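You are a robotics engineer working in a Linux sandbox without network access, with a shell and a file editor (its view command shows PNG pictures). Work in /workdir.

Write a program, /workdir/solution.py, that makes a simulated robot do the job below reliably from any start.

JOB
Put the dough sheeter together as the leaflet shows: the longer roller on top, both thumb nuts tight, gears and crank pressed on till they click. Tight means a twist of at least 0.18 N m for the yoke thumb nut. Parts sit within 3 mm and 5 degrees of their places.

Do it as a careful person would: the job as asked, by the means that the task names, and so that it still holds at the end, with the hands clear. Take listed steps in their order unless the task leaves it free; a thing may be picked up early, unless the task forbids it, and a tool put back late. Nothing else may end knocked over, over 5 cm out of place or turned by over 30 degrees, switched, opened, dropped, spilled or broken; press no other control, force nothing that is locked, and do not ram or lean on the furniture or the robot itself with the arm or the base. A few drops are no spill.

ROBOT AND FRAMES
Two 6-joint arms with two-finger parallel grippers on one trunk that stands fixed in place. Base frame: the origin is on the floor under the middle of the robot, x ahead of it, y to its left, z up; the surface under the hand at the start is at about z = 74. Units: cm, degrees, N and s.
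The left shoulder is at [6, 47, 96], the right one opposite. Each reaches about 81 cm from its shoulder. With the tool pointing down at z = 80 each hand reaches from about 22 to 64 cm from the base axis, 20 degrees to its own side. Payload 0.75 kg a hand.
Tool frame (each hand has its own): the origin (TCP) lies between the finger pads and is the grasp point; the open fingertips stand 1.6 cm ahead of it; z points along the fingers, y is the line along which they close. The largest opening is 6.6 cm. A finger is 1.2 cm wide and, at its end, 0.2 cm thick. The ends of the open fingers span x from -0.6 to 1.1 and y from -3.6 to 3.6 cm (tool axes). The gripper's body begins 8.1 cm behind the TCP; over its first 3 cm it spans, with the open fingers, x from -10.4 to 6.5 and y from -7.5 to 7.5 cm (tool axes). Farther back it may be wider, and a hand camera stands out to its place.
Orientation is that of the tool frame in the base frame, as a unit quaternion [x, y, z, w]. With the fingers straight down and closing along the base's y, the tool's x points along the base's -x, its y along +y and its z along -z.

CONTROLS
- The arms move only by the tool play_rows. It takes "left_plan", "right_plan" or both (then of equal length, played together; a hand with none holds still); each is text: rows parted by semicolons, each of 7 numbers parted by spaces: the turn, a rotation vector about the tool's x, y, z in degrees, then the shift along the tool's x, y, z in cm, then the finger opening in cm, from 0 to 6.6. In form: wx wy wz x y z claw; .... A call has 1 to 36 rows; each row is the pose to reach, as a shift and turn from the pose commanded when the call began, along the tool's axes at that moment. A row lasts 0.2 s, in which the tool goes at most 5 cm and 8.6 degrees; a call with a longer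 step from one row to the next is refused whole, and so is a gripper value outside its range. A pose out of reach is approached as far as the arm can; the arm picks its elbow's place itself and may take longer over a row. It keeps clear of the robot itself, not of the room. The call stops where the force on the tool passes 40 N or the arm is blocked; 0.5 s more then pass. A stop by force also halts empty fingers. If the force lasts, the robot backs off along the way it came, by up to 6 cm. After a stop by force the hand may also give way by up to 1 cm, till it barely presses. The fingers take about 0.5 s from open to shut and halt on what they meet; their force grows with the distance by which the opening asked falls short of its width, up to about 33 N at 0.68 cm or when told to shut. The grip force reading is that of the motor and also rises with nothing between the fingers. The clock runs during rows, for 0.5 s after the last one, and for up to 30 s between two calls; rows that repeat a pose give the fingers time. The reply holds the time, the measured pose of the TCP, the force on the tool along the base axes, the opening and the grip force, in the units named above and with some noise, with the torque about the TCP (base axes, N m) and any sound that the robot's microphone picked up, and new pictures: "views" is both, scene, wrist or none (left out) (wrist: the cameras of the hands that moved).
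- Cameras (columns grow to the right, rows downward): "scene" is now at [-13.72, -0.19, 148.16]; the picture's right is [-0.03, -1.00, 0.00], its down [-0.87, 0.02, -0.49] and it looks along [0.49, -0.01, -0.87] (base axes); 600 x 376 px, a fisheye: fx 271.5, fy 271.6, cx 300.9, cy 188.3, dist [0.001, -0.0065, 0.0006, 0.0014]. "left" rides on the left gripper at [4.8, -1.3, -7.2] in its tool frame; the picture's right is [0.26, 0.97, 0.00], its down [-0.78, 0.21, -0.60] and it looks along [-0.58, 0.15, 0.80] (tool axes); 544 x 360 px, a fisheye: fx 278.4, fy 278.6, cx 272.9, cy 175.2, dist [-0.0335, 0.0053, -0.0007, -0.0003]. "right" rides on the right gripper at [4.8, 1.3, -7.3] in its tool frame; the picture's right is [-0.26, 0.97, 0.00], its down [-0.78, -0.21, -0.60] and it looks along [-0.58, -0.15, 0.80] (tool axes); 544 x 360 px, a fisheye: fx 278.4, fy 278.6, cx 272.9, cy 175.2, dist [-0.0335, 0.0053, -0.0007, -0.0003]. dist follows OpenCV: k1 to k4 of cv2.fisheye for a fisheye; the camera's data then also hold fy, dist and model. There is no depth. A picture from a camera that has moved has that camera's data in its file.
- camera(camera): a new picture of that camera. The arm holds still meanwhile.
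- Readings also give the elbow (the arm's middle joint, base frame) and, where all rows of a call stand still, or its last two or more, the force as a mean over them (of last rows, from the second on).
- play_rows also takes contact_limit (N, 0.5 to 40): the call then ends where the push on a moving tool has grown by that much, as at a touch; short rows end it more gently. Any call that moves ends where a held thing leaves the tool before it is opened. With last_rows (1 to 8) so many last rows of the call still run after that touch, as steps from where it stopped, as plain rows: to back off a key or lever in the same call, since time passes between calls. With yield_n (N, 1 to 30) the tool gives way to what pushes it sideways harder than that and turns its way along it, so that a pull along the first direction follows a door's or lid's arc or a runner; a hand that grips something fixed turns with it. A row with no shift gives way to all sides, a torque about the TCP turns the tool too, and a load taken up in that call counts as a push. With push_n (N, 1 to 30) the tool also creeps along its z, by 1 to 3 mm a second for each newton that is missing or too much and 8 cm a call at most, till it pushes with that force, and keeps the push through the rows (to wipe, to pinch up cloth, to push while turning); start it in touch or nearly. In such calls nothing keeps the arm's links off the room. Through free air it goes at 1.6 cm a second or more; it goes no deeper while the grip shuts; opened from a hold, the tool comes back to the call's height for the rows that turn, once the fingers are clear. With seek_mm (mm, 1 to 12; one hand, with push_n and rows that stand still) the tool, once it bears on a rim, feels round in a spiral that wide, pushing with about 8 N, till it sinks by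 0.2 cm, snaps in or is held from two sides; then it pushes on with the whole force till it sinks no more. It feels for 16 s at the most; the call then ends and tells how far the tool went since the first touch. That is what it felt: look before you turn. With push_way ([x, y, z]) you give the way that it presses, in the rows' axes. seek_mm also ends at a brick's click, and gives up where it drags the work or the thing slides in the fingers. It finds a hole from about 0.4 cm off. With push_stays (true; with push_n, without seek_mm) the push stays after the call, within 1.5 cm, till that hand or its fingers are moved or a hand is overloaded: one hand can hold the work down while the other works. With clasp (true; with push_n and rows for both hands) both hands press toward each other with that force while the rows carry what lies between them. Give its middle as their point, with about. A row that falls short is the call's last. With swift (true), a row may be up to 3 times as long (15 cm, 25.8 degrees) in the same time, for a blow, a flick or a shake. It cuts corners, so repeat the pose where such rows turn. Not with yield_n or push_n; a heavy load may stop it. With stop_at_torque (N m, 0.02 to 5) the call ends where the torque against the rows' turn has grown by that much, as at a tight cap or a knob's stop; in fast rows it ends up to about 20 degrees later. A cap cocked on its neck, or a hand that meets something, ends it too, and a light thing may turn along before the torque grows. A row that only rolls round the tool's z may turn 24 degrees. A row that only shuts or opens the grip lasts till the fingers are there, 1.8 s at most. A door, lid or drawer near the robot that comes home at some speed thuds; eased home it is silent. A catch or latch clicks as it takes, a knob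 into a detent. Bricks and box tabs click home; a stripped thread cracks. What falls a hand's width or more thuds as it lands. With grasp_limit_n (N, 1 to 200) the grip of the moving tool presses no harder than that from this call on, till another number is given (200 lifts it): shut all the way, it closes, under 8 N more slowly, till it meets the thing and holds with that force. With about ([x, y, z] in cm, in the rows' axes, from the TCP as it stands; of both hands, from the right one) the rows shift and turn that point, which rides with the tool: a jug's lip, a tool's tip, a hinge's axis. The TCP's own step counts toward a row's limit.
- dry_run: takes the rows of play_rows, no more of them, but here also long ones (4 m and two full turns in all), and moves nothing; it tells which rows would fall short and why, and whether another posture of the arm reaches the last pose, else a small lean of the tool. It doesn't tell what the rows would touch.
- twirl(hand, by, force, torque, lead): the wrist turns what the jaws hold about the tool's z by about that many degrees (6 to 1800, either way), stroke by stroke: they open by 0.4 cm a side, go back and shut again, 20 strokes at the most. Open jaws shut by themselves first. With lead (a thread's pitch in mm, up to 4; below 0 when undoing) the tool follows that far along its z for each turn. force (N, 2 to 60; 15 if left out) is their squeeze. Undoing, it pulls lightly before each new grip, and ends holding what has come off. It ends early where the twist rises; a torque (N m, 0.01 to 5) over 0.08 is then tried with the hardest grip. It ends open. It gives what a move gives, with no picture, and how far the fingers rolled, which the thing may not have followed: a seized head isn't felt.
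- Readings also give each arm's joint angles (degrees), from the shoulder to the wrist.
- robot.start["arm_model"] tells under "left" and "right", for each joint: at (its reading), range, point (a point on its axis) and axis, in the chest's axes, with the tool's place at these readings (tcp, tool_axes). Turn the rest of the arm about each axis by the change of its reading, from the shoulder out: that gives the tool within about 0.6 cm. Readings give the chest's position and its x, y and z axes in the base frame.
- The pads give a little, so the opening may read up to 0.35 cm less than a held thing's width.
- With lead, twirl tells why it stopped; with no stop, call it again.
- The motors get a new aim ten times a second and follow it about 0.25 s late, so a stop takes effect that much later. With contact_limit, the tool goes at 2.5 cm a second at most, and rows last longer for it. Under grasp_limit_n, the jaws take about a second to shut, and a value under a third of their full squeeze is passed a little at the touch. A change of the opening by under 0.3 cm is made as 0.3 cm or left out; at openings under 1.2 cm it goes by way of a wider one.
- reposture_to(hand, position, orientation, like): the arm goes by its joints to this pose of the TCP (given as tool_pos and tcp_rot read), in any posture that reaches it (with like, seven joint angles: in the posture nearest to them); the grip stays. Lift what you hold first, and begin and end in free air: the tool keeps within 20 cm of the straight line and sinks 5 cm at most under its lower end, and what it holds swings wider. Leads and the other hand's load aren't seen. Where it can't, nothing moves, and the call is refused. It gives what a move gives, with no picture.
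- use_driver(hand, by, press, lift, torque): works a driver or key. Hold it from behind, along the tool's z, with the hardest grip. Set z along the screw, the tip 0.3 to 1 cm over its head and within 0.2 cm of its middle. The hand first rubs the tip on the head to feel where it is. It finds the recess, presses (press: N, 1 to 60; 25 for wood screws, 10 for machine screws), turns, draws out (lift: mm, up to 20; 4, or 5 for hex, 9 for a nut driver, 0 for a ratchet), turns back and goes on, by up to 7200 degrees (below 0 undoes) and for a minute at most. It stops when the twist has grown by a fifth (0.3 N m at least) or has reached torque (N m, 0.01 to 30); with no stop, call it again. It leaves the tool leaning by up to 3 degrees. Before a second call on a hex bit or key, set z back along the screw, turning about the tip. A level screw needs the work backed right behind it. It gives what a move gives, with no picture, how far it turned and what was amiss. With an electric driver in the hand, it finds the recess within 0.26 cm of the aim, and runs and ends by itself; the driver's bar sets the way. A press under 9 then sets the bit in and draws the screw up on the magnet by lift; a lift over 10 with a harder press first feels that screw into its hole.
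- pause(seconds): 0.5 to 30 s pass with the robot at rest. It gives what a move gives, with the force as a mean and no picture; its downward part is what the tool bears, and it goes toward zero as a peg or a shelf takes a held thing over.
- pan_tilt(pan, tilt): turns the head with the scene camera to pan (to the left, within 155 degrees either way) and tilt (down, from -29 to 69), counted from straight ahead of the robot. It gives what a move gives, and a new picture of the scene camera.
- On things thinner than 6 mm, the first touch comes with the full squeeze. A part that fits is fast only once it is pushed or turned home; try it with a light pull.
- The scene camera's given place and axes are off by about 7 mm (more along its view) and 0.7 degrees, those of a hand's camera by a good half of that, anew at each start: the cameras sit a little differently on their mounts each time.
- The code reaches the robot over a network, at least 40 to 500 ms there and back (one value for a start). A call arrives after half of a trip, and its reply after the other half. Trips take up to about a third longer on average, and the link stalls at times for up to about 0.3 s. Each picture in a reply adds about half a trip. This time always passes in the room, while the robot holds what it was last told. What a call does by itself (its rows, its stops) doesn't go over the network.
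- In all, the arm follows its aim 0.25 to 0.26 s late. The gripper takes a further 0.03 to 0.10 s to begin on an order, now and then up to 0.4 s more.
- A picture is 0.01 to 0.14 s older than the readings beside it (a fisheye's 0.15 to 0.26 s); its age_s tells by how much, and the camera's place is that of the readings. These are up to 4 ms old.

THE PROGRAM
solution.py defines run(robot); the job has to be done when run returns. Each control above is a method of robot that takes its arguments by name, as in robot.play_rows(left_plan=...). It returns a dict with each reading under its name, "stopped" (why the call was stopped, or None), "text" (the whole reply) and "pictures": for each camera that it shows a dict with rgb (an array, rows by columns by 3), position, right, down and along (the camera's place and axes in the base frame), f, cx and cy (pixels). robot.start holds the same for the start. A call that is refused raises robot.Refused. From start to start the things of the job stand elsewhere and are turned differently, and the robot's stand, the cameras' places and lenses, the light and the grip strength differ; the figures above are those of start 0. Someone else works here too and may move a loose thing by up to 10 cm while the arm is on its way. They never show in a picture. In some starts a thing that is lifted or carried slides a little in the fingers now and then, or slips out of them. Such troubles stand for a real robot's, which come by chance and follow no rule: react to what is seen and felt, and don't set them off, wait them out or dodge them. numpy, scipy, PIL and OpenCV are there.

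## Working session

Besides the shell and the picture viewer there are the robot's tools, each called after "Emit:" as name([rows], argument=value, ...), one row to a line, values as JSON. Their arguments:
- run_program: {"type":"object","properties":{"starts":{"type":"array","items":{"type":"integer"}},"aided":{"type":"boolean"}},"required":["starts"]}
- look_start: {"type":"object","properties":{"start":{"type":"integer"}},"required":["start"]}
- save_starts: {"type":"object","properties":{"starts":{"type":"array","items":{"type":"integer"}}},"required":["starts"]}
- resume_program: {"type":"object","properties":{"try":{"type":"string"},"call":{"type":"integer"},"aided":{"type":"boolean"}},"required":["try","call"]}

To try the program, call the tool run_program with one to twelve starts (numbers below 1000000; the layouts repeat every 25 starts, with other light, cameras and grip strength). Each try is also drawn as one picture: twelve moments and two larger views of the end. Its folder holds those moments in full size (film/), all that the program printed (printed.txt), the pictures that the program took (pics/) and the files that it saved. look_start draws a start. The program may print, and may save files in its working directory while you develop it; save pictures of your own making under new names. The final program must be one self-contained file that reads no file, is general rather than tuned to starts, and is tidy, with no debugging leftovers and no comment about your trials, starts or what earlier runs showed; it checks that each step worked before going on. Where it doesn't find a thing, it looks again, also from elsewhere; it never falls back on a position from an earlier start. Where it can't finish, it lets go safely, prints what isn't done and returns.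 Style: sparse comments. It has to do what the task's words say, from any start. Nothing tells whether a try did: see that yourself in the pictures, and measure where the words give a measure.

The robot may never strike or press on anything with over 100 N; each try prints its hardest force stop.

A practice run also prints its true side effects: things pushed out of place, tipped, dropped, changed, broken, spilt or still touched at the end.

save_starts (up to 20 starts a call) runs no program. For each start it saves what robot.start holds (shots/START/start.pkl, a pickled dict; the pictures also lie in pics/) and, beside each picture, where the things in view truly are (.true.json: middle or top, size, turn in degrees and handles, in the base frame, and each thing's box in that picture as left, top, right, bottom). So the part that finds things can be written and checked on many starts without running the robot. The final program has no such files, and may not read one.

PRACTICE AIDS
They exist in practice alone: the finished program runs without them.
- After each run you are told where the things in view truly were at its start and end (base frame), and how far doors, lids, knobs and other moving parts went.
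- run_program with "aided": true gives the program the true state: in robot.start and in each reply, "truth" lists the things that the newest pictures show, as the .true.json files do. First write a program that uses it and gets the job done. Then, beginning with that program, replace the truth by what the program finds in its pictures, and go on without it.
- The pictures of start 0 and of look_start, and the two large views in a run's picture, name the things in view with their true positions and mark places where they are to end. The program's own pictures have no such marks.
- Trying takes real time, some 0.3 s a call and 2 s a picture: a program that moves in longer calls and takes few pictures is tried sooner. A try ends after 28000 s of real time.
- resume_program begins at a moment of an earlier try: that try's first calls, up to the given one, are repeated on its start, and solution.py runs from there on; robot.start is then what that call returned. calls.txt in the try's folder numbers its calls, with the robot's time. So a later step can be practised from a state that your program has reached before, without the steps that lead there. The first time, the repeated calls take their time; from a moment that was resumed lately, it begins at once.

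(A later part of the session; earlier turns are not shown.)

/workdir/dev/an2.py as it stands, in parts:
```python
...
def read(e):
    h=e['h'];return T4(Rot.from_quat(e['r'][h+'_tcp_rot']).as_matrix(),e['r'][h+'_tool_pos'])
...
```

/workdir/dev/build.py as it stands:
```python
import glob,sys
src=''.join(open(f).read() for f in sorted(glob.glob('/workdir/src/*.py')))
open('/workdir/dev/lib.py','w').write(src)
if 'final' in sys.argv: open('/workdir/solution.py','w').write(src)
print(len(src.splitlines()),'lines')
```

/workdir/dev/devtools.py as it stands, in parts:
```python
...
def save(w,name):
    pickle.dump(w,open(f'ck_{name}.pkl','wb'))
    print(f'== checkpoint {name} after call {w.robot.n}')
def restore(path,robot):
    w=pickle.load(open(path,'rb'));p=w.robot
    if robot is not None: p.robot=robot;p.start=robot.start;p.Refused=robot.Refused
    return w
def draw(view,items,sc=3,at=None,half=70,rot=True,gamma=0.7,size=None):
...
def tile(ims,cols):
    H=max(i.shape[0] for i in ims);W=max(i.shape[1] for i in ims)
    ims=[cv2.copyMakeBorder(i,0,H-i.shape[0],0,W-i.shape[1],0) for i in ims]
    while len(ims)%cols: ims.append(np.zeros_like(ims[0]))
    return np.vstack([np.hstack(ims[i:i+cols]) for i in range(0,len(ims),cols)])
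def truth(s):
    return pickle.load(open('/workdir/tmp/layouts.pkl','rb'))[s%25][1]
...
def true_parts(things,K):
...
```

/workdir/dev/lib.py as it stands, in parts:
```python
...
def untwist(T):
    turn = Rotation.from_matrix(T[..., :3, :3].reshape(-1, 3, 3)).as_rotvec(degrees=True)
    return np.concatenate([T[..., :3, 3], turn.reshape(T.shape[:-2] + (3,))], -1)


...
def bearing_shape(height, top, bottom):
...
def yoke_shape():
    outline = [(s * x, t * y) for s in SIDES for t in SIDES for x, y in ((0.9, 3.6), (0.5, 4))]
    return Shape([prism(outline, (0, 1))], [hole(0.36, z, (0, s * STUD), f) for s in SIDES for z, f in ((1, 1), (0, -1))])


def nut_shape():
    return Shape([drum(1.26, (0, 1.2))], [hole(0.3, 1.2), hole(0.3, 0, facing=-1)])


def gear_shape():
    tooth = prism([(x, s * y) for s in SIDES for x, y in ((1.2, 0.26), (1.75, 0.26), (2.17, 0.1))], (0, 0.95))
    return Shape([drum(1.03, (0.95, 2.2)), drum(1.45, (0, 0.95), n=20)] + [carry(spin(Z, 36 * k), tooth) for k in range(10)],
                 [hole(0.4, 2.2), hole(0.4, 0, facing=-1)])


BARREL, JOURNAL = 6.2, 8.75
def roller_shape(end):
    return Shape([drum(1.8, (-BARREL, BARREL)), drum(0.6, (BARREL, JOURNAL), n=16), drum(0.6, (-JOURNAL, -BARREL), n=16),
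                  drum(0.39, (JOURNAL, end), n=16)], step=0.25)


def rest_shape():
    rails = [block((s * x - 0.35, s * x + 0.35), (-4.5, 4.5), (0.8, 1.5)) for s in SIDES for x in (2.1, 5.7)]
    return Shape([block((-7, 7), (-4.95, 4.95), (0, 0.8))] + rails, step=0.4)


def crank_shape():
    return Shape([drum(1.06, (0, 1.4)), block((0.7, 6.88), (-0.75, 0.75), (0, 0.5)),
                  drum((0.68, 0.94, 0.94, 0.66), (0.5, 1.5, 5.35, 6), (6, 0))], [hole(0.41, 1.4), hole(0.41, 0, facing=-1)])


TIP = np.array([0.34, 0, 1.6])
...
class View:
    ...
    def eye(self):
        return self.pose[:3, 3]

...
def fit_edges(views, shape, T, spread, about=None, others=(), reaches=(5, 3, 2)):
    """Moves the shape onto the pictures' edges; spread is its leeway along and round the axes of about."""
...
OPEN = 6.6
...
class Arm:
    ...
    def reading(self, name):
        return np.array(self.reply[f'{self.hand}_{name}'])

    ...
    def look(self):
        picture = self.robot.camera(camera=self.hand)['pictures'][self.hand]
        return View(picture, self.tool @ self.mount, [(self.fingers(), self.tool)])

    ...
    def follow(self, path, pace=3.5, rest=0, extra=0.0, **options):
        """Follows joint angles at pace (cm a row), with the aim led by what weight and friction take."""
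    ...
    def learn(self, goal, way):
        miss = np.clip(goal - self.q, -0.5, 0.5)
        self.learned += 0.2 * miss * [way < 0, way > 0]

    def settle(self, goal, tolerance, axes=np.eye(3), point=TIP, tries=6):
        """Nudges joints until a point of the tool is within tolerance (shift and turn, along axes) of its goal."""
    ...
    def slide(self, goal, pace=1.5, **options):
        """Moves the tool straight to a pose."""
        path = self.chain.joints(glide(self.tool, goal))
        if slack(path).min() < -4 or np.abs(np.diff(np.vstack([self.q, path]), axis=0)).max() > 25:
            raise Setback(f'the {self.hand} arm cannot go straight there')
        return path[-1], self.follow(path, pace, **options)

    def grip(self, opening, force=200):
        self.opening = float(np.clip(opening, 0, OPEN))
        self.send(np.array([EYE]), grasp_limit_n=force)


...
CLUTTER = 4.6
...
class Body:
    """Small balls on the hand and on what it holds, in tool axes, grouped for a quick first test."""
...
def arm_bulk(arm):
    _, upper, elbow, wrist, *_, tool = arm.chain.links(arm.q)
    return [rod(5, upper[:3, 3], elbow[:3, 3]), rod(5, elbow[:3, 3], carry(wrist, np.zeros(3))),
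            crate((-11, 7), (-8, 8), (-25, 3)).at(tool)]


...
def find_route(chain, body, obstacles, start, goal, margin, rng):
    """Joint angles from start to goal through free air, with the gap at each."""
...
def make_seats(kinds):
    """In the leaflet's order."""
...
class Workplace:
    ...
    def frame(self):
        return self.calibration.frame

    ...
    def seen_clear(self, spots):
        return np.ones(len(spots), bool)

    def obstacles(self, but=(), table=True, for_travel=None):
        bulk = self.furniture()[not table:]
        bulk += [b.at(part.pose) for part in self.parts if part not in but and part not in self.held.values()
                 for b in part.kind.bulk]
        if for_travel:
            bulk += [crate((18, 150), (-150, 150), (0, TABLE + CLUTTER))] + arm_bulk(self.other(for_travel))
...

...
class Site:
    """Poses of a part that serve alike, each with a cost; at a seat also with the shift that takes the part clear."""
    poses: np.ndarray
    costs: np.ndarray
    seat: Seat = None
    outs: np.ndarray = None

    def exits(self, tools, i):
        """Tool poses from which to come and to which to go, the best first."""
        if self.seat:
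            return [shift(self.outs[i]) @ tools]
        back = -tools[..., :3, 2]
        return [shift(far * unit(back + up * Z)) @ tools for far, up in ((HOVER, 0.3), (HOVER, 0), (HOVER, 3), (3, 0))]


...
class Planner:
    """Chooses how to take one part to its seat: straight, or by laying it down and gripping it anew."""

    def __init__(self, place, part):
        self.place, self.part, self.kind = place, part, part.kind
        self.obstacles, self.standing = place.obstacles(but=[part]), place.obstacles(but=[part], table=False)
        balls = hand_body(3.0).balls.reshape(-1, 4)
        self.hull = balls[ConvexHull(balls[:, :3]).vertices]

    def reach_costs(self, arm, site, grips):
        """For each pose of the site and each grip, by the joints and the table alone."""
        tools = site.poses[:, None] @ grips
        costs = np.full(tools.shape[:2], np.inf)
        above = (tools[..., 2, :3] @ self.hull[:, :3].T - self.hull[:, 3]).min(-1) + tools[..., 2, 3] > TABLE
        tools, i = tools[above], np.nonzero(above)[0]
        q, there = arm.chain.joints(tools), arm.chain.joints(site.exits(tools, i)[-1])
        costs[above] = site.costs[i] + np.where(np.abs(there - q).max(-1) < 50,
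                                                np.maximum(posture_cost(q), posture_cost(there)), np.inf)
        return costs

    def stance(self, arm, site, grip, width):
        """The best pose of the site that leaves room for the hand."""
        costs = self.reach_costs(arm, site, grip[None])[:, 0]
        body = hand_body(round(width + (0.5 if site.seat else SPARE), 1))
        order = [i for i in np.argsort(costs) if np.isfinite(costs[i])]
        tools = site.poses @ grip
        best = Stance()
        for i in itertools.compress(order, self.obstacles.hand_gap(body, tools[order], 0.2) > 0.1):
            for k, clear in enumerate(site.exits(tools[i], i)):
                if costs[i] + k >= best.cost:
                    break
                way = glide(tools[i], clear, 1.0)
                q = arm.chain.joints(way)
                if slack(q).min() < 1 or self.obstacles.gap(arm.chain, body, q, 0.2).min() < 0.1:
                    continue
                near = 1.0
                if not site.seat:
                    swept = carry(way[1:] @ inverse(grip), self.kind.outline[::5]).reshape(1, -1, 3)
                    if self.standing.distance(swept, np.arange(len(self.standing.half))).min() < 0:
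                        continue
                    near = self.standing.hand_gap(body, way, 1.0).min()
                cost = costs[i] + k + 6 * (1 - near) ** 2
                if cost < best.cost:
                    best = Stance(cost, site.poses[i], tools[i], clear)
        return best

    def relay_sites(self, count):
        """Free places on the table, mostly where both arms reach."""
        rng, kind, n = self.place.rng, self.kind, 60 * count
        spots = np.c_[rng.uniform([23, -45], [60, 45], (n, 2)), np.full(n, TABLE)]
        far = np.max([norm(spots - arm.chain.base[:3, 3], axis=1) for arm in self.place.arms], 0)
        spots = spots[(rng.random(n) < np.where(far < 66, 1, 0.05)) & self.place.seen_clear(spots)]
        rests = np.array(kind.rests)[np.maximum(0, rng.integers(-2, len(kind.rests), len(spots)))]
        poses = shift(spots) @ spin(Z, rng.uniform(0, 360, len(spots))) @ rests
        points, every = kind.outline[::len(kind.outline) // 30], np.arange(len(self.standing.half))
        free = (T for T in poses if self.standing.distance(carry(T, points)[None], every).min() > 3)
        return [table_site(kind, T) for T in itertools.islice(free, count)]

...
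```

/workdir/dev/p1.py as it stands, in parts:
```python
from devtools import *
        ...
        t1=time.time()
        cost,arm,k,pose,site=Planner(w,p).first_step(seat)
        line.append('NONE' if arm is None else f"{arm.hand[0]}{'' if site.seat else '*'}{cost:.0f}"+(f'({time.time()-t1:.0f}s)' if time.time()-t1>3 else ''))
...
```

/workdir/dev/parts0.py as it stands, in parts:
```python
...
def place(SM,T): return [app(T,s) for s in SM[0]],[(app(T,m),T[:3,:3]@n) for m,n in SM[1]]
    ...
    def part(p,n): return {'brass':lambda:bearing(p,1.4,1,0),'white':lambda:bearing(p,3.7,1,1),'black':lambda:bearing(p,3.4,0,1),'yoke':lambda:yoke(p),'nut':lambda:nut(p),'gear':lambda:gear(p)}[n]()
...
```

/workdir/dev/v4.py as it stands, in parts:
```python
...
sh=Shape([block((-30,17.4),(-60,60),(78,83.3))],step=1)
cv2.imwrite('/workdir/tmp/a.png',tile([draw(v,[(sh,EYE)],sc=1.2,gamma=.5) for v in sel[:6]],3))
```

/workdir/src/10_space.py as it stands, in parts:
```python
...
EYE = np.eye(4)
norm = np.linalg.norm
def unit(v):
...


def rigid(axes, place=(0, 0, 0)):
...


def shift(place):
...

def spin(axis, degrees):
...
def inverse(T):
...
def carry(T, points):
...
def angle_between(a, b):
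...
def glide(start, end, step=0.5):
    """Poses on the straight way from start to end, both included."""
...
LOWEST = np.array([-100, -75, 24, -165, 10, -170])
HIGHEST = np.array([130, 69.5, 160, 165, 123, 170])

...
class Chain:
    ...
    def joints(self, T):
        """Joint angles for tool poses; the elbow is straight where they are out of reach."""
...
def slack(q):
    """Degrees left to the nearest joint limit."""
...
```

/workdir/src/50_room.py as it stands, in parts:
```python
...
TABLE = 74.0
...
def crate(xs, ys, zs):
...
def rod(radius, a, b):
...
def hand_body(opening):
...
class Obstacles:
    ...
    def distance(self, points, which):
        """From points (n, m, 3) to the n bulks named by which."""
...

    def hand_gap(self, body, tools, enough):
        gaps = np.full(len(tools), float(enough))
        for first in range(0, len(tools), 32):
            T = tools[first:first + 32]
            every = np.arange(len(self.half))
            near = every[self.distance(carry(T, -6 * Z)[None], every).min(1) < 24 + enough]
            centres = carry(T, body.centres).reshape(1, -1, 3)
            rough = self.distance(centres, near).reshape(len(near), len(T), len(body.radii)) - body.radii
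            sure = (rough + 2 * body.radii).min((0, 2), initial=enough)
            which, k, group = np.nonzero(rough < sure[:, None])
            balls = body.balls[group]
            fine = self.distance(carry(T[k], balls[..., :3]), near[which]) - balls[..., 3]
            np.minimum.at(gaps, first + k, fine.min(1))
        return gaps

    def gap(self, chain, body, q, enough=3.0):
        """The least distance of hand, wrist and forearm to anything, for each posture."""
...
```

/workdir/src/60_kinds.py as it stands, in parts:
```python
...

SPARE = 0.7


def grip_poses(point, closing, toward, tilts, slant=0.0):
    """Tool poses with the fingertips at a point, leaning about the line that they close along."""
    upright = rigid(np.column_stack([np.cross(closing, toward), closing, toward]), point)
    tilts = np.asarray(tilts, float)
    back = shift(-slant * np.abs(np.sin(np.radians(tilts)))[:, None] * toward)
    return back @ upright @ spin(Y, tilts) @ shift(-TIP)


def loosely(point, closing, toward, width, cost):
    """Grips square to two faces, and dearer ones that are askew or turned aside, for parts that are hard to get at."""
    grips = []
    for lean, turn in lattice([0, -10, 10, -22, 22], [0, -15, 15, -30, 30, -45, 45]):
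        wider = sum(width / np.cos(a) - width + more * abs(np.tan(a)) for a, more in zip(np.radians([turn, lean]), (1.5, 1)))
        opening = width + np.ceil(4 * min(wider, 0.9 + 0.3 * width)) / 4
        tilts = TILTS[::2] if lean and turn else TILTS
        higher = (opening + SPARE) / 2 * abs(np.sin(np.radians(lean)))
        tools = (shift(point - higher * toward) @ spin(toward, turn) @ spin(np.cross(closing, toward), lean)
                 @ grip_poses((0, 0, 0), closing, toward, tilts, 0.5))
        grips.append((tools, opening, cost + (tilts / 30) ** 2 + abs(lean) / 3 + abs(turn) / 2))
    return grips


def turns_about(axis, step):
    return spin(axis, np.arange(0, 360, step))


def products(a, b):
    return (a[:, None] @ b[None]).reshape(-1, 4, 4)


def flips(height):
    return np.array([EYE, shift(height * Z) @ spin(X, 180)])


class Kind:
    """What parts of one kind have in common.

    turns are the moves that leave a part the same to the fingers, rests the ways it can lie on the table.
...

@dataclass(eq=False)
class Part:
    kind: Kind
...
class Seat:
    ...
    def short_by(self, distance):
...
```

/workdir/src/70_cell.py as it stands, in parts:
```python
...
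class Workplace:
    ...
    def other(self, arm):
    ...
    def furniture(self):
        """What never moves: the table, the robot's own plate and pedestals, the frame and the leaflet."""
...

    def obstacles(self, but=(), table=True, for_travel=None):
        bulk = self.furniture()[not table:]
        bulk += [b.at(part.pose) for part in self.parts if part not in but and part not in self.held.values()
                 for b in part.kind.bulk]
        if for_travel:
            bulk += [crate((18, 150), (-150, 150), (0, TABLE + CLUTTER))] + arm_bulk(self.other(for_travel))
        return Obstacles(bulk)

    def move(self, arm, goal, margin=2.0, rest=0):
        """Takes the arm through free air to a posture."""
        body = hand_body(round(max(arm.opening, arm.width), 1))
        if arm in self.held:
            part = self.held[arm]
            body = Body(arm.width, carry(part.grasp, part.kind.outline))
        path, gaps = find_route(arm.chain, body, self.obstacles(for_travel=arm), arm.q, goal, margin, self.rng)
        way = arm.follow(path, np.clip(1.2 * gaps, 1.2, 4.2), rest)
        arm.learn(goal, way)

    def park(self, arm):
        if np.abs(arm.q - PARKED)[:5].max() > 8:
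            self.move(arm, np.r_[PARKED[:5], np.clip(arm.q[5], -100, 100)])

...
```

```bash
cd /workdir && python - <<'E'
s=open('/workdir/src/60_kinds.py').read()
a=s.index("SPARE = 0.7");b=s.index("@dataclass(eq=False)\nclass Part")
s=s[:a]+'''SPARE = 0.7
TILTS = np.arange(-60, 61, 7.5)
LEANING = (TILTS / 30) ** 2


def grip_poses(point, closing, toward, tilts, slant=0.5):
    """Tool poses with the fingertips at a point, tilted about the line that they close along."""
    upright = rigid(np.column_stack([np.cross(closing, toward), closing, toward]), point)
    back = shift(-slant * np.abs(np.sin(np.radians(tilts)))[:, None] * toward)
    return back @ upright @ spin(Y, tilts) @ shift(-TIP)


def turns_about(axis, step):
    return spin(axis, np.arange(0, 360, step))


def products(a, b):
    return (a[:, None] @ b[None]).reshape(-1, 4, 4)


def flips(height):
    return np.array([EYE, shift(height * Z) @ spin(X, 180)])


@dataclass
class Grips:
    """Tool poses in a part's axes, with the part's width between the fingers and a cost for each."""
    tools: np.ndarray
    widths: np.ndarray
    costs: np.ndarray

    def __post_init__(self):
        self.widths, self.costs = (np.broadcast_to(a, self.tools.shape[:-2]) for a in (self.widths, self.costs))

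    def __getitem__(self, i):
        return Grips(self.tools[i], self.widths[i], self.costs[i])

    def __add__(self, other):
        return Grips(*map(np.concatenate, zip(vars(self).values(), vars(other).values())))

    def __len__(self):
        return len(self.tools)

    def gaps(self, obstacles, pose, spare, enough):
        gaps = np.zeros(len(self))
        for width in np.unique(self.widths):
            same = self.widths == width
            gaps[same] = obstacles.hand_gap(hand_body(round(width + spare, 1)), pose @ self.tools[same], enough)
        return gaps


NO_GRIPS = Grips(np.zeros((0, 4, 4)), 0, 0)


class Kind:
    """What parts of one kind have in common.

    turns are the moves that leave a part the same to the fingers, rests the ways it can lie on the table.
    """

    def __init__(self, name, colour, shape, bulk, turns, rests, grips=(), weight=0.03):
        self.name, self.colour, self.shape, self.bulk, self.turns, self.weight = name, colour, shape, bulk, turns, weight
        self.solid = Obstacles(bulk)
        self.outline = shape.points[::max(1, len(shape.points) // 400)]
        corners = np.vstack(shape.solids)
        self.rests = [shift(-np.r_[carry(T, shape.centre)[:2], carry(T, corners)[:, 2].min()]) @ T for T in rests]
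        grips = sum(grips, NO_GRIPS)
        self.grips = grips[grips.gaps(self.solid, EYE, 0.5, 0.1) > 0.05]

    def makeshift_grips(self, tools):
        """Those of any tool poses that would hold the part, centred on it, and dearer the less square they are."""
        line = np.arange(-3.2, 3.21, 0.08)
        points = carry(tools, TIP - 0.2 * Z + line[:, None] * Y)
        inside = self.solid.nearest(points) < 0
        ends = np.c_[inside.argmax(1), len(line) - 1 - inside[:, ::-1].argmax(1)]
        touches = np.take_along_axis(points, ends[..., None], 1)
        normals = unit(np.stack([self.solid.nearest(touches + 0.2 * a) - self.solid.nearest(touches - 0.2 * a)
                                 for a in np.eye(3)], -1))
        slant = angle_between(normals * [[-1], [1]], tools[:, None, :3, 1]).max(1)
        tools = tools @ shift(line[ends].mean(1)[:, None] * Y)
        x, y, z = np.moveaxis(carry(inverse(tools), self.outline[::2]) - TIP, -1, 0)
        widths = 2 * np.where((z < 0.1) & (np.abs(x) < 0.7 - 0.35 * z), np.abs(y) + 0.1 * z, 0).max(1)
        grips = Grips(tools, np.ceil(4 * widths) / 4, 3 + slant / 2.5 + norm(touches.mean(1) - self.shape.centre, axis=1))
        return grips[inside.any(1) & (slant < 47) & (widths > 0.3) & (widths < OPEN - SPARE - 0.25)]


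HALF_TURNS = turns_about(Z, 180)


def bearing_kind(name, colour, height, top, bottom, level):
    grips = [Grips(grip_poses(level * Z, X, -Z, TILTS), 2.3, LEANING)]
    grips += [Grips(grip_poses(height / 2 * Z, closing, -Z, np.arange(45, 316, 15), 0) @ shift(height / 5 * Z), width, 5)
              for closing, width in ((X, 2.3), (Y, 3.6))]
    bulk = [crate((-1.15, 1.15), (-1.2, 1.2), (0, height))] + [crate((s * 0.87, s * 1.15), (-1.8, 1.8), (0, height)) for s in SIDES]
    same = top == bottom
    return Kind(name, colour, bearing_shape(height, top, bottom), bulk,
                products(HALF_TURNS, flips(height)) if same else HALF_TURNS,
                [EYE, spin(Y, 90), spin(X, 90)] + [spin(X, 180)] * (not same), grips)


def roller_kind(name, end):
    grips = [Grips(grip_poses([-deep, 0, along], s * Y, -X, TILTS[2:-2], 0), 3.6, LEANING[2:-2] + along ** 2 + 6 * (0.6 - deep))
             for s in SIDES for along in (-1.5, 0, 1.5) for deep in (0.3, 0.6)]
    bulk = [rod(1.8, -BARREL * Z, BARREL * Z), rod(0.6, -JOURNAL * Z, end * Z)]
    return Kind(name, 'steel', roller_shape(end), bulk, turns_about(Z, 7.5), [spin(X, 90)], grips, weight=0.3)


def yoke_kind():
    grips = [Grips(grip_poses([0, y, 0.22], X, -Z, TILTS), 1.8, LEANING + abs(y)) for y in (0, -1.5, 1.5)]
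    grips += [Grips(grip_poses(0.5 * (Z - X), s * Z, -X, TILTS[::2]), 1.0, 4) for s in SIDES]
    return Kind('yoke', 'green', yoke_shape(), [crate((-0.9, 0.9), (-4, 4), (0, 1))], products(HALF_TURNS, flips(1)),
                [EYE, spin(Y, 90)], grips)


def nut_kind():
    grips = [Grips(grip_poses(0.25 * Z, X, -Z, TILTS, 0.4), 2.5, LEANING),
             Grips(grip_poses(0.6 * Z - 0.4 * X, Z, -X, TILTS[8:9]), 1.2, 4)]
    return Kind('thumb nut', 'brass', nut_shape(), [rod(1.26, (0, 0, 0), 1.2 * Z)], products(turns_about(Z, 15), flips(1.2)),
                [EYE, spin(X, 90)], grips)


def gear_kind(name, colour):
    grips = [Grips(grip_poses(1.2 * Z, X, -Z, TILTS), 2.06, LEANING / 2),
             Grips(grip_poses(1.7 * Z, X, -Z, np.array([-100, -90, -75, 75, 90, 100]), 0) @ shift(0.4 * Z), 2.06, 4),
             Grips(grip_poses(0.45 * Z, X, -Z, np.arange(-180, 180, 15), 0) @ shift(0.25 * Z), 4.3, 8)]
    return Kind(name, colour, gear_shape(), [rod(2.17, (0, 0, 0), 0.95 * Z), rod(1.03, 0.95 * Z, 2.2 * Z)],
                turns_about(Z, 12), [EYE, spin(X, 180), spin(X, 132), spin(X, 90)], grips)


def crank_kind():
    steep = np.arange(0, 91, 7.5)
    grips = [Grips(grip_poses([0, 0.3 * t, level], s * X, -Z, -s * t * steep), 2.1, 8 * (level - 0.65) + (steep / 60) ** 2)
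             for s in SIDES for t in SIDES for level in (0.65, 0.85)]
    grips += [Grips(grip_poses([3, 0.55 * t, 0.25], s * Z, t * Y, TILTS), 0.5, 7 + LEANING) for s in SIDES for t in SIDES]
    grips += [Grips(grip_poses([6, 0, 2], s * X, -Z, np.arange(-105, 106, 15), 0) @ shift(0.45 * Z), 1.88, 9) for s in SIDES]
    bulk = [rod(1.06, (0, 0, 0), 1.4 * Z), crate((0, 6.9), (-0.75, 0.75), (0, 0.5)), rod(0.95, (6, 0, 0.5), (6, 0, 6))]
    return Kind('crank', 'wood', crank_shape(), bulk, EYE[None],
                [spin(X, 90) @ spin(Z, -1), spin(X, -90) @ spin(Z, 1), EYE], grips, weight=0.07)


def make_kinds():
    rest = rest_shape()
    kinds = [bearing_kind('bottom bearing', 'brass', 1.4, 1, 0, 0.25), bearing_kind('middle bearing', 'white', 3.7, 1, 1, 2.15),
             bearing_kind('top bearing', 'black', 3.4, 0, 1, 2.15), roller_kind('lower roller', 10.75),
             roller_kind('upper roller', 12.25), yoke_kind(), nut_kind(), gear_kind('white gear', 'white'),
             gear_kind('red gear', 'red'), crank_kind(),
             Kind('roller rest', 'wood', rest, [crate(*np.c_[s.min(0), s.max(0)]) for s in rest.solids], HALF_TURNS, [EYE])]
    return {kind.name: kind for kind in kinds}


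'''+s[b:]
open('/workdir/src/60_kinds.py','w').write(s)

s=open('/workdir/src/50_room.py').read()
s=s.replace('''    def hand_gap(self''','''    def nearest(self, points):
        """From each point to the nearest bulk."""
        flat, every = points.reshape(1, -1, 3), np.arange(len(self.half))
        chunks = np.array_split(flat, flat.shape[1] * len(every) // 200000 + 1, axis=1)
        return np.concatenate([self.distance(chunk, every).min(0) for chunk in chunks]).reshape(points.shape[:-1])

    def hand_gap(self''',1)
s=s.replace('''        every = np.arange(len(self.half))
        arm = self.distance(spine.reshape(1, -1, 3), every).min(0).reshape(len(tool), -1).min(1) - 4.5
        return np.minimum(arm, self.hand_gap(body, tool, enough))''','''        return np.minimum(self.nearest(spine).min(1) - 4.2, self.hand_gap(body, tool, enough))''')
open('/workdir/src/50_room.py','w').write(s)
s=open('/workdir/src/10_space.py').read()
s=s.replace("[130, 69.5, 160","[130, 71, 160")
open('/workdir/src/10_space.py','w').write(s)
E
cat > src/72_plan.py <<'E'


# ---------------------------------------------------------------- choosing arm and grip

HOVER = 5.5
RELAY_COST = 12


def posture_cost(arm, q):
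    room = slack(q - arm.offsets)
    return np.where(room > 1.2, (np.maximum(0, 10 - room) / 5) ** 2 + (np.maximum(0, 60 - q[..., 2]) / 15) ** 2, np.inf)


@dataclass(eq=False)
class Site:
    """Poses of a part that serve alike, each with a cost; at a seat also with the shift that takes the part clear."""
    poses: np.ndarray
    costs: np.ndarray
    seat: Seat = None
    outs: np.ndarray = None

    def exits(self, tools, i):
        """Tool poses from which to come and to which to go, the best first."""
        if self.seat:
            return [shift(self.outs[i]) @ tools]
        back = -tools[..., :3, 2]
        return [shift(far * unit(back + up * Z)) @ tools for far, up in ((HOVER, 0.3), (HOVER, 0), (HOVER, 3), (2.5, 0))]


def table_site(kind, pose):
    return Site(pose @ kind.turns, np.zeros(len(kind.turns)))


def seat_site(seat, frame, turns=None):
    turns = next(t for t in (turns, seat.turns, seat.kind.turns) if t is not None)
    shorts = np.repeat(seat.shorts, len(turns))
    outs = -(seat.depth + 3 - shorts)[:, None] * (frame[:3, :3] @ seat.way)
    return Site(frame @ products(seat.short_by(seat.shorts), turns), 1.5 * shorts, seat, outs)


@dataclass
class Stance:
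    """How an arm stands at a site: the part's pose, the tool's, and the tool's when it is clear."""
    cost: float = np.inf
    arm: Arm = None
    site: Site = None
    width: float = 0
    pose: np.ndarray = None
    tool: np.ndarray = None
    clear: np.ndarray = None


class Planner:
    """Chooses how to take one part to its seat: straight, or by laying it down and gripping it anew."""

    def __init__(self, place, part):
        self.place, self.part, self.kind = place, part, part.kind
        self.obstacles, self.standing = place.obstacles(but=[part]), place.obstacles(but=[part], table=False)
        balls = hand_body(3.0).balls.reshape(-1, 4)
        self.hull = balls[ConvexHull(balls[:, :3]).vertices]

    def reach_costs(self, arm, site, grips):
        """For each pose of the site and each grip, by the joints and the table alone."""
        tools = site.poses[:, None] @ grips
        costs = np.full(tools.shape[:2], np.inf)
        above = (tools[..., 2, :3] @ self.hull[:, :3].T - self.hull[:, 3]).min(-1) + tools[..., 2, 3] > TABLE
        tools, i = tools[above], np.nonzero(above)[0]
        q, there = arm.chain.joints(tools), arm.chain.joints(site.exits(tools, i)[-1])
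        costs[above] = site.costs[i] + np.where(np.abs(there - q).max(-1) < 50,
                                                np.maximum(posture_cost(arm, q), posture_cost(arm, there)), np.inf)
        return costs

    def stance(self, arm, site, grip):
        """The best pose of the site that leaves room for the hand."""
        costs = self.reach_costs(arm, site, grip.tools[None])[:, 0]
        body = hand_body(round(grip.widths + (0.5 if site.seat else SPARE), 1))
        order = [i for i in np.argsort(costs) if np.isfinite(costs[i])]
        tools = site.poses @ grip.tools
        best = Stance()
        for i in itertools.compress(order, self.obstacles.hand_gap(body, tools[order], 0.2) > 0.1):
            for k, clear in enumerate(site.exits(tools[i], i)):
                if costs[i] + k >= best.cost:
                    break
                way = glide(tools[i], clear, 1.0)
                q = arm.chain.joints(way)
                if slack(q - arm.offsets).min() < 1 or self.obstacles.gap(arm.chain, body, q, 0.2).min() < 0.1:
                    continue
                cost = costs[i] + k
                if not site.seat:
                    swept = self.standing.nearest(carry(way[1:] @ inverse(grip.tools), self.kind.outline[::5]))
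                    cost += 6 * (1 - self.standing.hand_gap(body, way, 1.0).min()) ** 2 + 15 * (swept.min() < 0)
                if cost < best.cost:
                    best = Stance(cost, arm, site, float(grip.widths), site.poses[i], tools[i], clear)
        return best

    def makeshift_grips(self, count):
        """Random grips, for a part that lies awkwardly."""
        rng, pose = self.place.rng, self.part.pose
        points = carry(pose, self.kind.outline[rng.integers(len(self.kind.outline), size=(count, 2))].mean(1))
        points[:, 2] = rng.uniform(TABLE + 0.2, np.maximum(points[:, 2], TABLE + 0.6))
        tools = (shift(points) @ spin(Z, rng.uniform(0, 360, count)) @ spin(X, 180 + rng.normal(0, 12, count))
                 @ spin(Y, rng.uniform(-70, 60, count)) @ shift(-TIP))
        site, found = Site(pose[None], np.zeros(1)), NO_GRIPS
        for some in np.array_split(inverse(pose) @ tools, count // 4000):
            for arm in self.place.arms:
                grips = self.kind.makeshift_grips(some[np.isfinite(self.reach_costs(arm, site, some)[0])][:400])
                grips = grips[grips.gaps(self.obstacles, pose, SPARE, 0.2) > 0.1]
                found += grips[grips.gaps(self.kind.solid, EYE, SPARE, 0.1) > 0.05]
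            if len(found) > 300:
                break
        return found[np.argsort(found.costs)[:120]]

    def relay_sites(self, count):
        """Free places on the table, mostly where both arms reach."""
        rng, kind, n = self.place.rng, self.kind, 60 * count
        spots = np.c_[rng.uniform([23, -45], [60, 45], (n, 2)), np.full(n, TABLE)]
        far = np.max([norm(spots - arm.chain.base[:3, 3], axis=1) for arm in self.place.arms], 0)
        spots = spots[(rng.random(n) < np.where(far < 66, 1, 0.08)) & self.place.seen_clear(spots)]
        rests = np.array(kind.rests)[np.maximum(0, rng.integers(-2, len(kind.rests), len(spots)))]
        poses = shift(spots) @ spin(Z, rng.uniform(0, 360, len(spots))) @ rests
        points = kind.outline[::len(kind.outline) // 30]
        free = (T for T in poses if self.standing.nearest(carry(T, points)).min() > 3)
        return [table_site(kind, T) for T in itertools.islice(free, count)]

    def search(self, sites, grips, holder=None):
        """The cheapest chain of grips from the first site to the last: its cost and its first two stances.

        With a holder, the part is in that arm's hand, by the last of the grips.
        """
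        arms = self.place.arms
        holds = list(itertools.product(arms, range(len(grips))))
        costs = np.array([np.concatenate([self.reach_costs(arm, site, grips.tools).min(0) for arm in arms]) for site in sites])
        fees = np.array([RELAY_COST + 0.03 * norm((site.poses[0] - sites[-1].poses[0])[:3, 3]) for site in sites[:-1]] + [0])
        stances = {}
        if holder:
            hold = holds.index((holder, len(grips) - 1))
            costs[0] = np.where(np.arange(len(holds)) == hold, 0, np.inf)
            stances[0, hold] = None
        for _ in range(1500):
            ahead = np.r_[np.full(len(sites) - 1, np.inf), 0]
            for _ in range(4):
                onward = (costs + (ahead + fees)[:, None])[1:]
                totals = costs + np.tile(grips.costs, len(arms)) + onward.min(0)
                ahead[:-1] = totals[:-1].min(1)
            if not np.isfinite(ahead[0]):
                break
            chain, at = [], 0
            while at != len(sites) - 1 and len(chain) < 8:
                hold = totals[at].argmin()
                chain += [(at, hold), (1 + onward[:, hold].argmin(), hold)]
                at = chain[-1][0]
            unchecked = [link for link in chain[:1] + chain[:0:-1] if link not in stances]
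            if not unchecked:
                return ahead[0], stances[chain[0]], stances[chain[1]]
            for at, hold in unchecked:
                arm, k = holds[hold]
                stances[at, hold] = self.stance(arm, sites[at], grips[k])
                costs[at, hold] = stances[at, hold].cost
                if stances[at, hold].pose is None:
                    break
        return np.inf, None, None

    def fetch(self, seat):
        """The cost of bringing the part from the table to the seat, and how to take it up."""
        start, goal, grips = table_site(self.kind, self.part.pose), seat_site(seat, self.place.frame), self.kind.grips
        best = self.search([start, goal], grips)
        for relays, samples, good in ((60, 12000, RELAY_COST), (120, 120000, 1e3)):
            if best[0] > good:
                found = self.search([start, *self.relay_sites(relays), goal], grips + self.makeshift_grips(samples))
                best = min(best, found, key=lambda plan: plan[0])
        return best
E
sed -i 's/cost,arm,k,pose,site=Planner(w,p).first_step(seat)/cost,a,b=Planner(w,p).fetch(seat);arm=a and a.arm;site=b and b.site/' dev/p1.py
python dev/build.py; cd dev;(timeout 550 python p1.py 'range(0,25,2)' > ../tmp/o1.txt 2>&1 &) ; time timeout 550 python p1.py 'range(1,25,2)' >../tmp/o2.txt 2>&1; sleep 15; cat ../tmp/o1.txt ../tmp/o2.txt
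```

```text
1453 lines
0 [41. -4.] l4 l*15 l2 l7 r0 l2 l0 l*19 r2 r0 r1 r1 r0 r0 r18 5
2 [39. -2.] l5 r3 l2 l0 r9 l2 l0 r0 r4 r1 r1 r0 r0 r0 r1 4
4 [51. -5.] l2 r2 l2 l2 r4 l8 l2 -- r4 r0 r2 r0 r0 r1 r1 2
6 [40. 12.] l2 l3 l2 l11 l0 l2 l1 l0 r*13 r2 l1 r1 r0 r0 r0 4
8 [45.  1.] l2 r4 l2 l0 l6 l5 l0 l12 r12 -- r4 r0 r0 r0 r1 6
10 [45.  6.] l2 r3 l2 l0 l2 l2 l0 l6 r*13 r1 r3 r1 r0 r0 r0 2
12 [40. -4.] l4 r2 l2 l0 l*13 l2 l0 r1 r2 r0 r1 r1 r0 r0 r1 3
14 [45.  4.] l4 r2 l2 l0 l3 l2 l2 l3 r22 -- r3 r0 r0 r0 r0 3
16 [45.  5.] l2 l5 l2 l*17 l3 l2 l0 r2 r*14 -- r3 r0 r0 r0 r0 3
18 [ 50. -10.] l12 r2 l4 r8 r4 l6 l4 l*18 r2 r0 r1 r2 r0 r0 -- 3
20 [40.  0.] l2 l8 l2 l3 r2 l2 l0 l4 r9 r0 r1 r0 r0 r0 r2 2
22 [39. -0.] l2 -- l2 l0 r0 l2 l0 r6 r4 r0 r1 r0 r0 r0 r1 2
24 [39.  9.] l2 l4 l2 l0 l0 l2 l0 l0 l29(3s) r1 l3 r0 r0 r0 r0 5
1 [57. -4.] l3 r2 l3 l3 r1 l11 l3 l*18 r*16 -- r2 r1 r0 r0 r6 3
3 [52.  1.] NONE r5 l2 l1 r1 l2 l1 l*14 l1 r2 r3 r1 r0 r0 r0 6
5 [ 46. -11.] l3 r3 l4 l4 r0 l5 l4 r0 r2 r0 r0 r0 r0 r0 r11 2
7 [39. 18.] l2 -- l2 l0 l0 l2 l0 l1 l12 l1 l0 l0 r0 r0 r2 3
9 [40. -1.] l2 r2 l2 l0 l*13 l2 l0 l8 r5 r0 r1 r0 r0 r0 r1 3
11 [34.  6.] l14 l19 l2 l0 r1 l2 l5 l1 l22 r0 r2 r0 r0 r0 r0 6
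13 [50.  1.] l2 r5 l2 l8 l*24 l2 l1 r10 r*14 r1 l1 r0 r0 r0 r3 4
15 [38.  1.] l3 r2 l2 l0 l3 l2 l0 l3 r8 r0 r1 r0 r0 r0 r*21 5
17 [ 39. -11.] r5 r5 l3 r0 l*19 l3 l2 r1 r11 r0 r0 r0 r0 r0 r4 4
19 [ 40. -11.] l2 l*16 l3 r7 r2 l3 l2 r0 r0 r0 r0 r0 r2 r0 r2 3
21 [ 40. -19.] r3 r3 l*14(6s) r0 -- l11 l*13 r0 r0 r0 r0 r0 r0 r0 r1 8
23 [ 46. -15.] r2 r2 l*14(4s) l*13 l*13 l6 r5 l*32 r1 r0 r0 r0 r0 r0 r1 7
real	0m55.142s
user	0m54.565s
sys	0m0.215s
```

```bash
cd /workdir && python - <<'E'
s=open('/workdir/src/70_cell.py').read()
a=s.index("    def obstacles(");b=s.index("    def park(")
s=s[:a]+'''    def standing(self, but=()):
        return [part for part in self.parts if part not in but and part not in self.held.values()]

    def bulk(self, but=(), table=True):
        return self.furniture()[not table:] + [b.at(part.pose) for part in self.standing(but) for b in part.kind.bulk]

    def obstacles(self, but=(), table=True):
        return Obstacles(self.bulk(but, table))

    def traffic(self, arm, floor=TABLE + CLUTTER):
        """What a travelling arm keeps away from: also the other arm, and whatever may lie on the table."""
        return Obstacles(self.bulk() + [crate((18, 150), (-150, 150), (0, floor))] + arm_bulk(self.other(arm)))

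    def scenery(self, but=()):
        return [(self.frame_shape, self.frame)] + [(part.kind.shape, part.pose) for part in self.standing(but)]

    def move(self, arm, goal, margin=2.0, rest=0):
        """Takes the arm through free air to a posture."""
        body = hand_body(round(arm.opening, 1))
        if arm in self.held:
            part = self.held[arm]
            body = Body(arm.width, carry(part.grasp, part.kind.outline))
        lowest = carry(arm.chain.tool([arm.q, goal]), body.balls[..., :3].reshape(-1, 3))[..., 2].min()
        obstacles = self.traffic(arm, min(TABLE + CLUTTER, lowest - 1))
        path, gaps = find_route(arm.chain, body, obstacles, arm.q, goal, margin, self.rng)
        way = arm.follow(path, np.clip(1.2 * gaps, 1.2, 4.2), rest)
        arm.learn(goal, way)

'''+s[b:]
s=s.replace("self.obstacles(for_travel=arm)","self.traffic(arm)")
open('/workdir/src/70_cell.py','w').write(s)
E
python dev/build.py
cat > dev/exp.py <<'E'
from devtools import *
n_dbg=[0]
def dbg(name,view,items,at,half=80):
    n_dbg[0]+=1;cv2.imwrite(f'dbg_{n_dbg[0]:02d}_{name}.png',draw(view,items,at=at,half=half,size=480))
def setup(robot,s=0):
    w=restore(f'/workdir/runs/011_start{s}/ck_cal.pkl',robot)
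    w.kinds=make_kinds();w.seats=make_seats(w.kinds);w.parts=true_parts(truth(s),w.kinds)
    for p in w.parts: p.pose=shift([-.2,.1,0])@p.pose
    w.leaflet=[crate((28,50),(-32,32),(0,27)).at(w.frame)]
    return w
def err(arm,goal,pt=TIP): return np.r_[carry(arm.tool,pt)-carry(goal,pt),untwist(arm.tool@inverse(goal))[3:]]
def take(w,part,st):
    arm=st.arm;w.park(w.other(arm));arm.opening=min(OPEN,st.width+2.5)
    w.move(arm,arm.chain.joints(st.clear),rest=2);print(' hover err',err(arm,st.clear))
    v=arm.look()
    f=fit_edges([v],part.kind.shape,part.pose,[.5,.5,.04,.2,.2,4],shift(part.centre),w.scenery([part]),(7,5,3,2))
    d=f.pose@inverse(part.pose);c=part.centre;part.pose=f.pose;print(' refit',part.centre-c,untwist(d)[3:],'q',round(f.quality,2))
    dbg('hover',v,[(part.kind.shape,part.pose)],part.centre)
    tool=d@st.tool;arm.opening=st.width+SPARE+.3
    arm.slide(tool,pace=1.2);print(' arrive err',err(arm,tool));n=w.robot.n
    ok=arm.settle(tool,[.15,.15,.08,1.5,1.5,1.5]);print(' settled',ok,w.robot.n-n,err(arm,tool))
    arm.grip(0);print(' width',arm.width,arm.reading('finger_force'),arm.reading('wrist_force'),err(arm,tool))
    part.grasp=inverse(arm.tool)@part.pose;w.held[arm]=part;arm.load=part.kind.weight
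    held(w,arm,'shut')
    arm.slide(d@st.clear,rest=2);print(' lifted',arm.width,arm.reading('wrist_force'),err(arm,d@st.clear))
    held(w,arm,'lifted')
def held(w,arm,name,v=None):
    part=w.held[arm];v=v or arm.look();T=arm.tool@part.grasp;about=arm.tool@shift(TIP)
    f=fit_edges([v],part.kind.shape,T,[.2,.1,.08,3,4,3],about,w.scenery([part]),(5,3,2))
    print('  in hand',name,untwist(inverse(about)@f.pose@inverse(T)@about),'q',round(f.quality,2),'sd',np.diag(np.linalg.inv(f.information+1e-3*np.eye(6)))**.5)
    part.pose=f.pose;part.grasp=inverse(arm.tool)@f.pose
    dbg(name,v,[(part.kind.shape,part.pose)],part.centre,110);return v
def local(w,arm,v,seat,F=None):
    F=w.frame if F is None else F
    about=F@shift(seat.short_by(seat.depth)[:3,3])
    f=fit_edges([v],w.frame_shape,F,[.1,.1,.06,.2,.2,.2],about,[(p.kind.shape,p.pose) for p in w.parts if p.seat or p in w.held.values()],(4,3,2))
    print('  frame local',untwist(inverse(about)@f.pose@inverse(F)@about),'q',round(f.quality,2),round(f.support))
    return f.pose
E
cat > solution.py <<'E'
import sys; sys.path.insert(0,'/workdir/dev')
from exp import *
def run(robot):
    w=setup(robot);seat=w.seats[0]
    part=[p for p in w.parts if p.kind is seat.kind][0]
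    cost,a,b=Planner(w,part).fetch(seat);arm=a.arm;print(cost,arm.hand,a.tool[:3,2],b.pose[2,3]-74)
    take(w,part,a)
    turn=inverse(w.frame@seat.pose)@b.pose;turn[:3,3]=0
    if untwist(inverse(arm.tool@part.grasp)@a.pose)[3:].std()>30: turn=turn@spin(Z,180)
    w.move(arm,arm.chain.joints(b.clear),rest=2)
    v=held(w,arm,'over');F=local(w,arm,v,seat)
    dbg('frame',v,[(w.frame_shape,F,(0,255,255),[(part.kind.shape,part.pose)])],part.centre,170)
    G=lambda h:F@seat.short_by(seat.depth+h)@turn@inverse(part.grasp)
    pt=lambda:part.grasp[:3,3]
    arm.slide(G(.4),pace=1.);print('near',err(arm,G(.4),pt()))
    for k in range(2):
        n=w.robot.n;ok=arm.settle(G(.4),[.04,.04,.15,1,1,.8],point=pt());print('settle',ok,w.robot.n-n,err(arm,G(.4),pt()))
        v=held(w,arm,'near');F=local(w,arm,v,seat);print('now',err(arm,G(.4),pt()))
    dbg('frame',v,[(w.frame_shape,F,(0,255,255),[(part.kind.shape,part.pose)])],part.centre,170)
    w.F=F;w.turn=turn;w.b=b;save(w,'near')
    arm.slide(G(-.7),pace=.3);print('in',err(arm,G(-.7),pt()),arm.reading('wrist_force'))
    held(w,arm,'in')
E
```

```text
1463 lines
```

Emit:
resume_program(try="011_start0", call=36)

```text
start 0: the program ran to its end; ended at 134 s after 23 calls; force stops 0; side effects: pd low is still touched; picture: runs/014_start0/film.png
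truly, at the start (base frame, cm): brass bottom bearing middle [28.8, 24.3, 74.7], turned 95.0 degrees; brass bottom bearing middle [27.6, 18.6, 74.7], turned 106.0 degrees; white middle bearing middle [52.1, 2.7, 75.9], turned 28.0 degrees; white middle bearing middle [23.3, -0.6, 75.9], turned 21.0 degrees; black top bearing middle [27.5, 10.7, 75.7], turned 163.0 degrees; black top bearing middle [61.3, 7.8, 75.7], turned -173.0 degrees; lower sheeter roller middle [42.8, 20.7, 76.6], turned 13.0 degrees; upper sheeter roller middle [50.5, 21.7, 76.6], turned -167.0 degrees; green sheeter yoke middle [50.6, -28.2, 74.5], turned -100.0 degrees; green sheeter yoke middle [37.8, -38.2, 74.5], turned -52.0 degrees; yoke thumb nut middle [66.1, -27.7, 74.6], turned -149.0 degrees; yoke thumb nut middle [43.8, -21.2, 74.6], turned 88.0 degrees; white sheeter gear middle [49.5, -54.8, 75.1], turned -161.0 degrees; red sheeter gear middle [32.7, -28.1, 75.1], turned 70.0 degrees; sheeter crank middle [57.7, -8.6, 75.0], turned 36.0 degrees; roller rest middle [46.4, 22.5, 74.7], turned -77.0 degrees
truly, at the end (base frame, cm): brass bottom bearing middle [40.0, 2.4, 88.8], turned -90.0 degrees; brass bottom bearing middle [27.6, 18.6, 74.7], turned 106.0 degrees; white middle bearing middle [52.1, 2.7, 75.9], turned 28.0 degrees; white middle bearing middle [23.3, -0.6, 75.9], turned 21.0 degrees; black top bearing middle [27.5, 10.7, 75.7], turned 163.0 degrees; black top bearing middle [61.3, 7.8, 75.7], turned -173.0 degrees; lower sheeter roller middle [42.8, 20.7, 76.6], turned 13.0 degrees; upper sheeter roller middle [50.5, 21.7, 76.6], turned -167.0 degrees; green sheeter yoke middle [50.6, -28.2, 74.5], turned -100.0 degrees; green sheeter yoke middle [37.8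, -38.2, 74.5], turned -52.0 degrees; yoke thumb nut middle [66.1, -27.7, 74.6], turned -149.0 degrees; yoke thumb nut middle [43.8, -21.2, 74.6], turned 88.0 degrees; white sheeter gear middle [49.5, -54.8, 75.1], turned -161.0 degrees; red sheeter gear middle [32.7, -28.1, 75.1], turned 70.0 degrees; sheeter crank middle [57.7, -8.6, 75.0], turned 36.0 degrees; roller rest middle [46.4, 22.5, 74.7], turned -77.0 degrees
3.9250181405694384 left [-0.26 -0.02 -0.97] 8.627301138613205
 hover err [ 0.2  -0.13  0.03 -0.02 -0.17  0.33]
 refit [-0.03  0.03 -0.  ] [ 0.   -0.04 -0.38] q 0.67
 arrive err [-0.02  0.08 -0.1  -0.15  0.32 -0.02]
 settled True 2 [ 0.02 -0.01  0.07 -0.07  0.09  0.27]
 width 2.24 32.9 [-0.1  0.4 -1. ] [ 0.03 -0.03  0.09 -0.03  0.08  0.12]
  in hand shut [ 0.1  -0.04 -0.04 -0.24  5.07 -0.79] q 0.6 sd [0.03 0.01 0.04 0.69 0.76 0.32]
 lifted 2.24 [-0.4 -0.5 -3.3] [-0.04  0.01 -0.04  0.29  0.16 -0.05]
  in hand lifted [ 0.01 -0.01 -0.02  0.08 -0.23  0.17] q 0.61 sd [0.02 0.01 0.04 0.66 0.74 0.31]
  in hand over [-0.16  0.02  0.   -1.17 -4.49 -0.49] q 0.63 sd [0.02 0.02 0.04 0.98 0.69 0.43]
  frame local [ 0.02  0.05  0.09 -0.13 -0.06  0.07] q 0.72 355
near [ 0.03 -0.01 -0.08 -0.23 -0.25  0.18]
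settle True 0 [ 0.03 -0.01 -0.08 -0.23 -0.25  0.18]
  in hand near [ 0.01  0.01  0.02 -0.52  1.07  0.08] q 0.62 sd [0.02 0.02 0.04 0.98 0.66 0.43]
  frame local [-0.01  0.03  0.1  -0.14 -0.06  0.1 ] q 0.73 354
now [ 0.08 -0.   -0.11 -0.72 -1.3  -0.08]
settle False 6 [-0.1   0.07 -0.09  0.11 -0.18  0.09]
  in hand near [ 0.    0.   -0.02 -0.23 -0.5  -0.22] q 0.62 sd [0.02 0.02 0.04 0.97 0.65 0.42]
  frame local [ 0.01  0.05  0.11 -0.1  -0.05  0.08] q 0.72 373
now [-0.13  0.05 -0.09 -0.19  0.31  0.29]
== checkpoint near after call 57
in [-0.06 -0.01 -0.04 -0.12  0.16  0.43] [ 1.3 -1.2  1.5]
  in hand in [-0.05 -0.   -0.08  0.71 -5.53  0.22] q 0.62 sd [0.02 0.03 0.04 1.78 0.69 0.77]
```

```bash
cd /workdir && cat > dev/show.py <<'E'
import sys,glob,cv2
from devtools import tile
fs=sorted(glob.glob(f'/workdir/runs/{sys.argv[1]}*/dbg_*.png'))
if len(sys.argv)>2: fs=eval('fs['+sys.argv[2]+']')
ims=[]
for f in fs:
    im=cv2.imread(f);cv2.putText(im,f.split('dbg_')[1][:-4],(4,16),0,.55,(255,255,0),2);ims.append(im)
sc=min(1,(1900/min(len(ims),5))/ims[0].shape[1])
cv2.imwrite('/workdir/tmp/a.png',cv2.resize(tile(ims,min(5,len(ims))),None,fx=sc,fy=sc,interpolation=cv2.INTER_AREA))
E
cd dev; python show.py 014
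```

```text
(no output)
```

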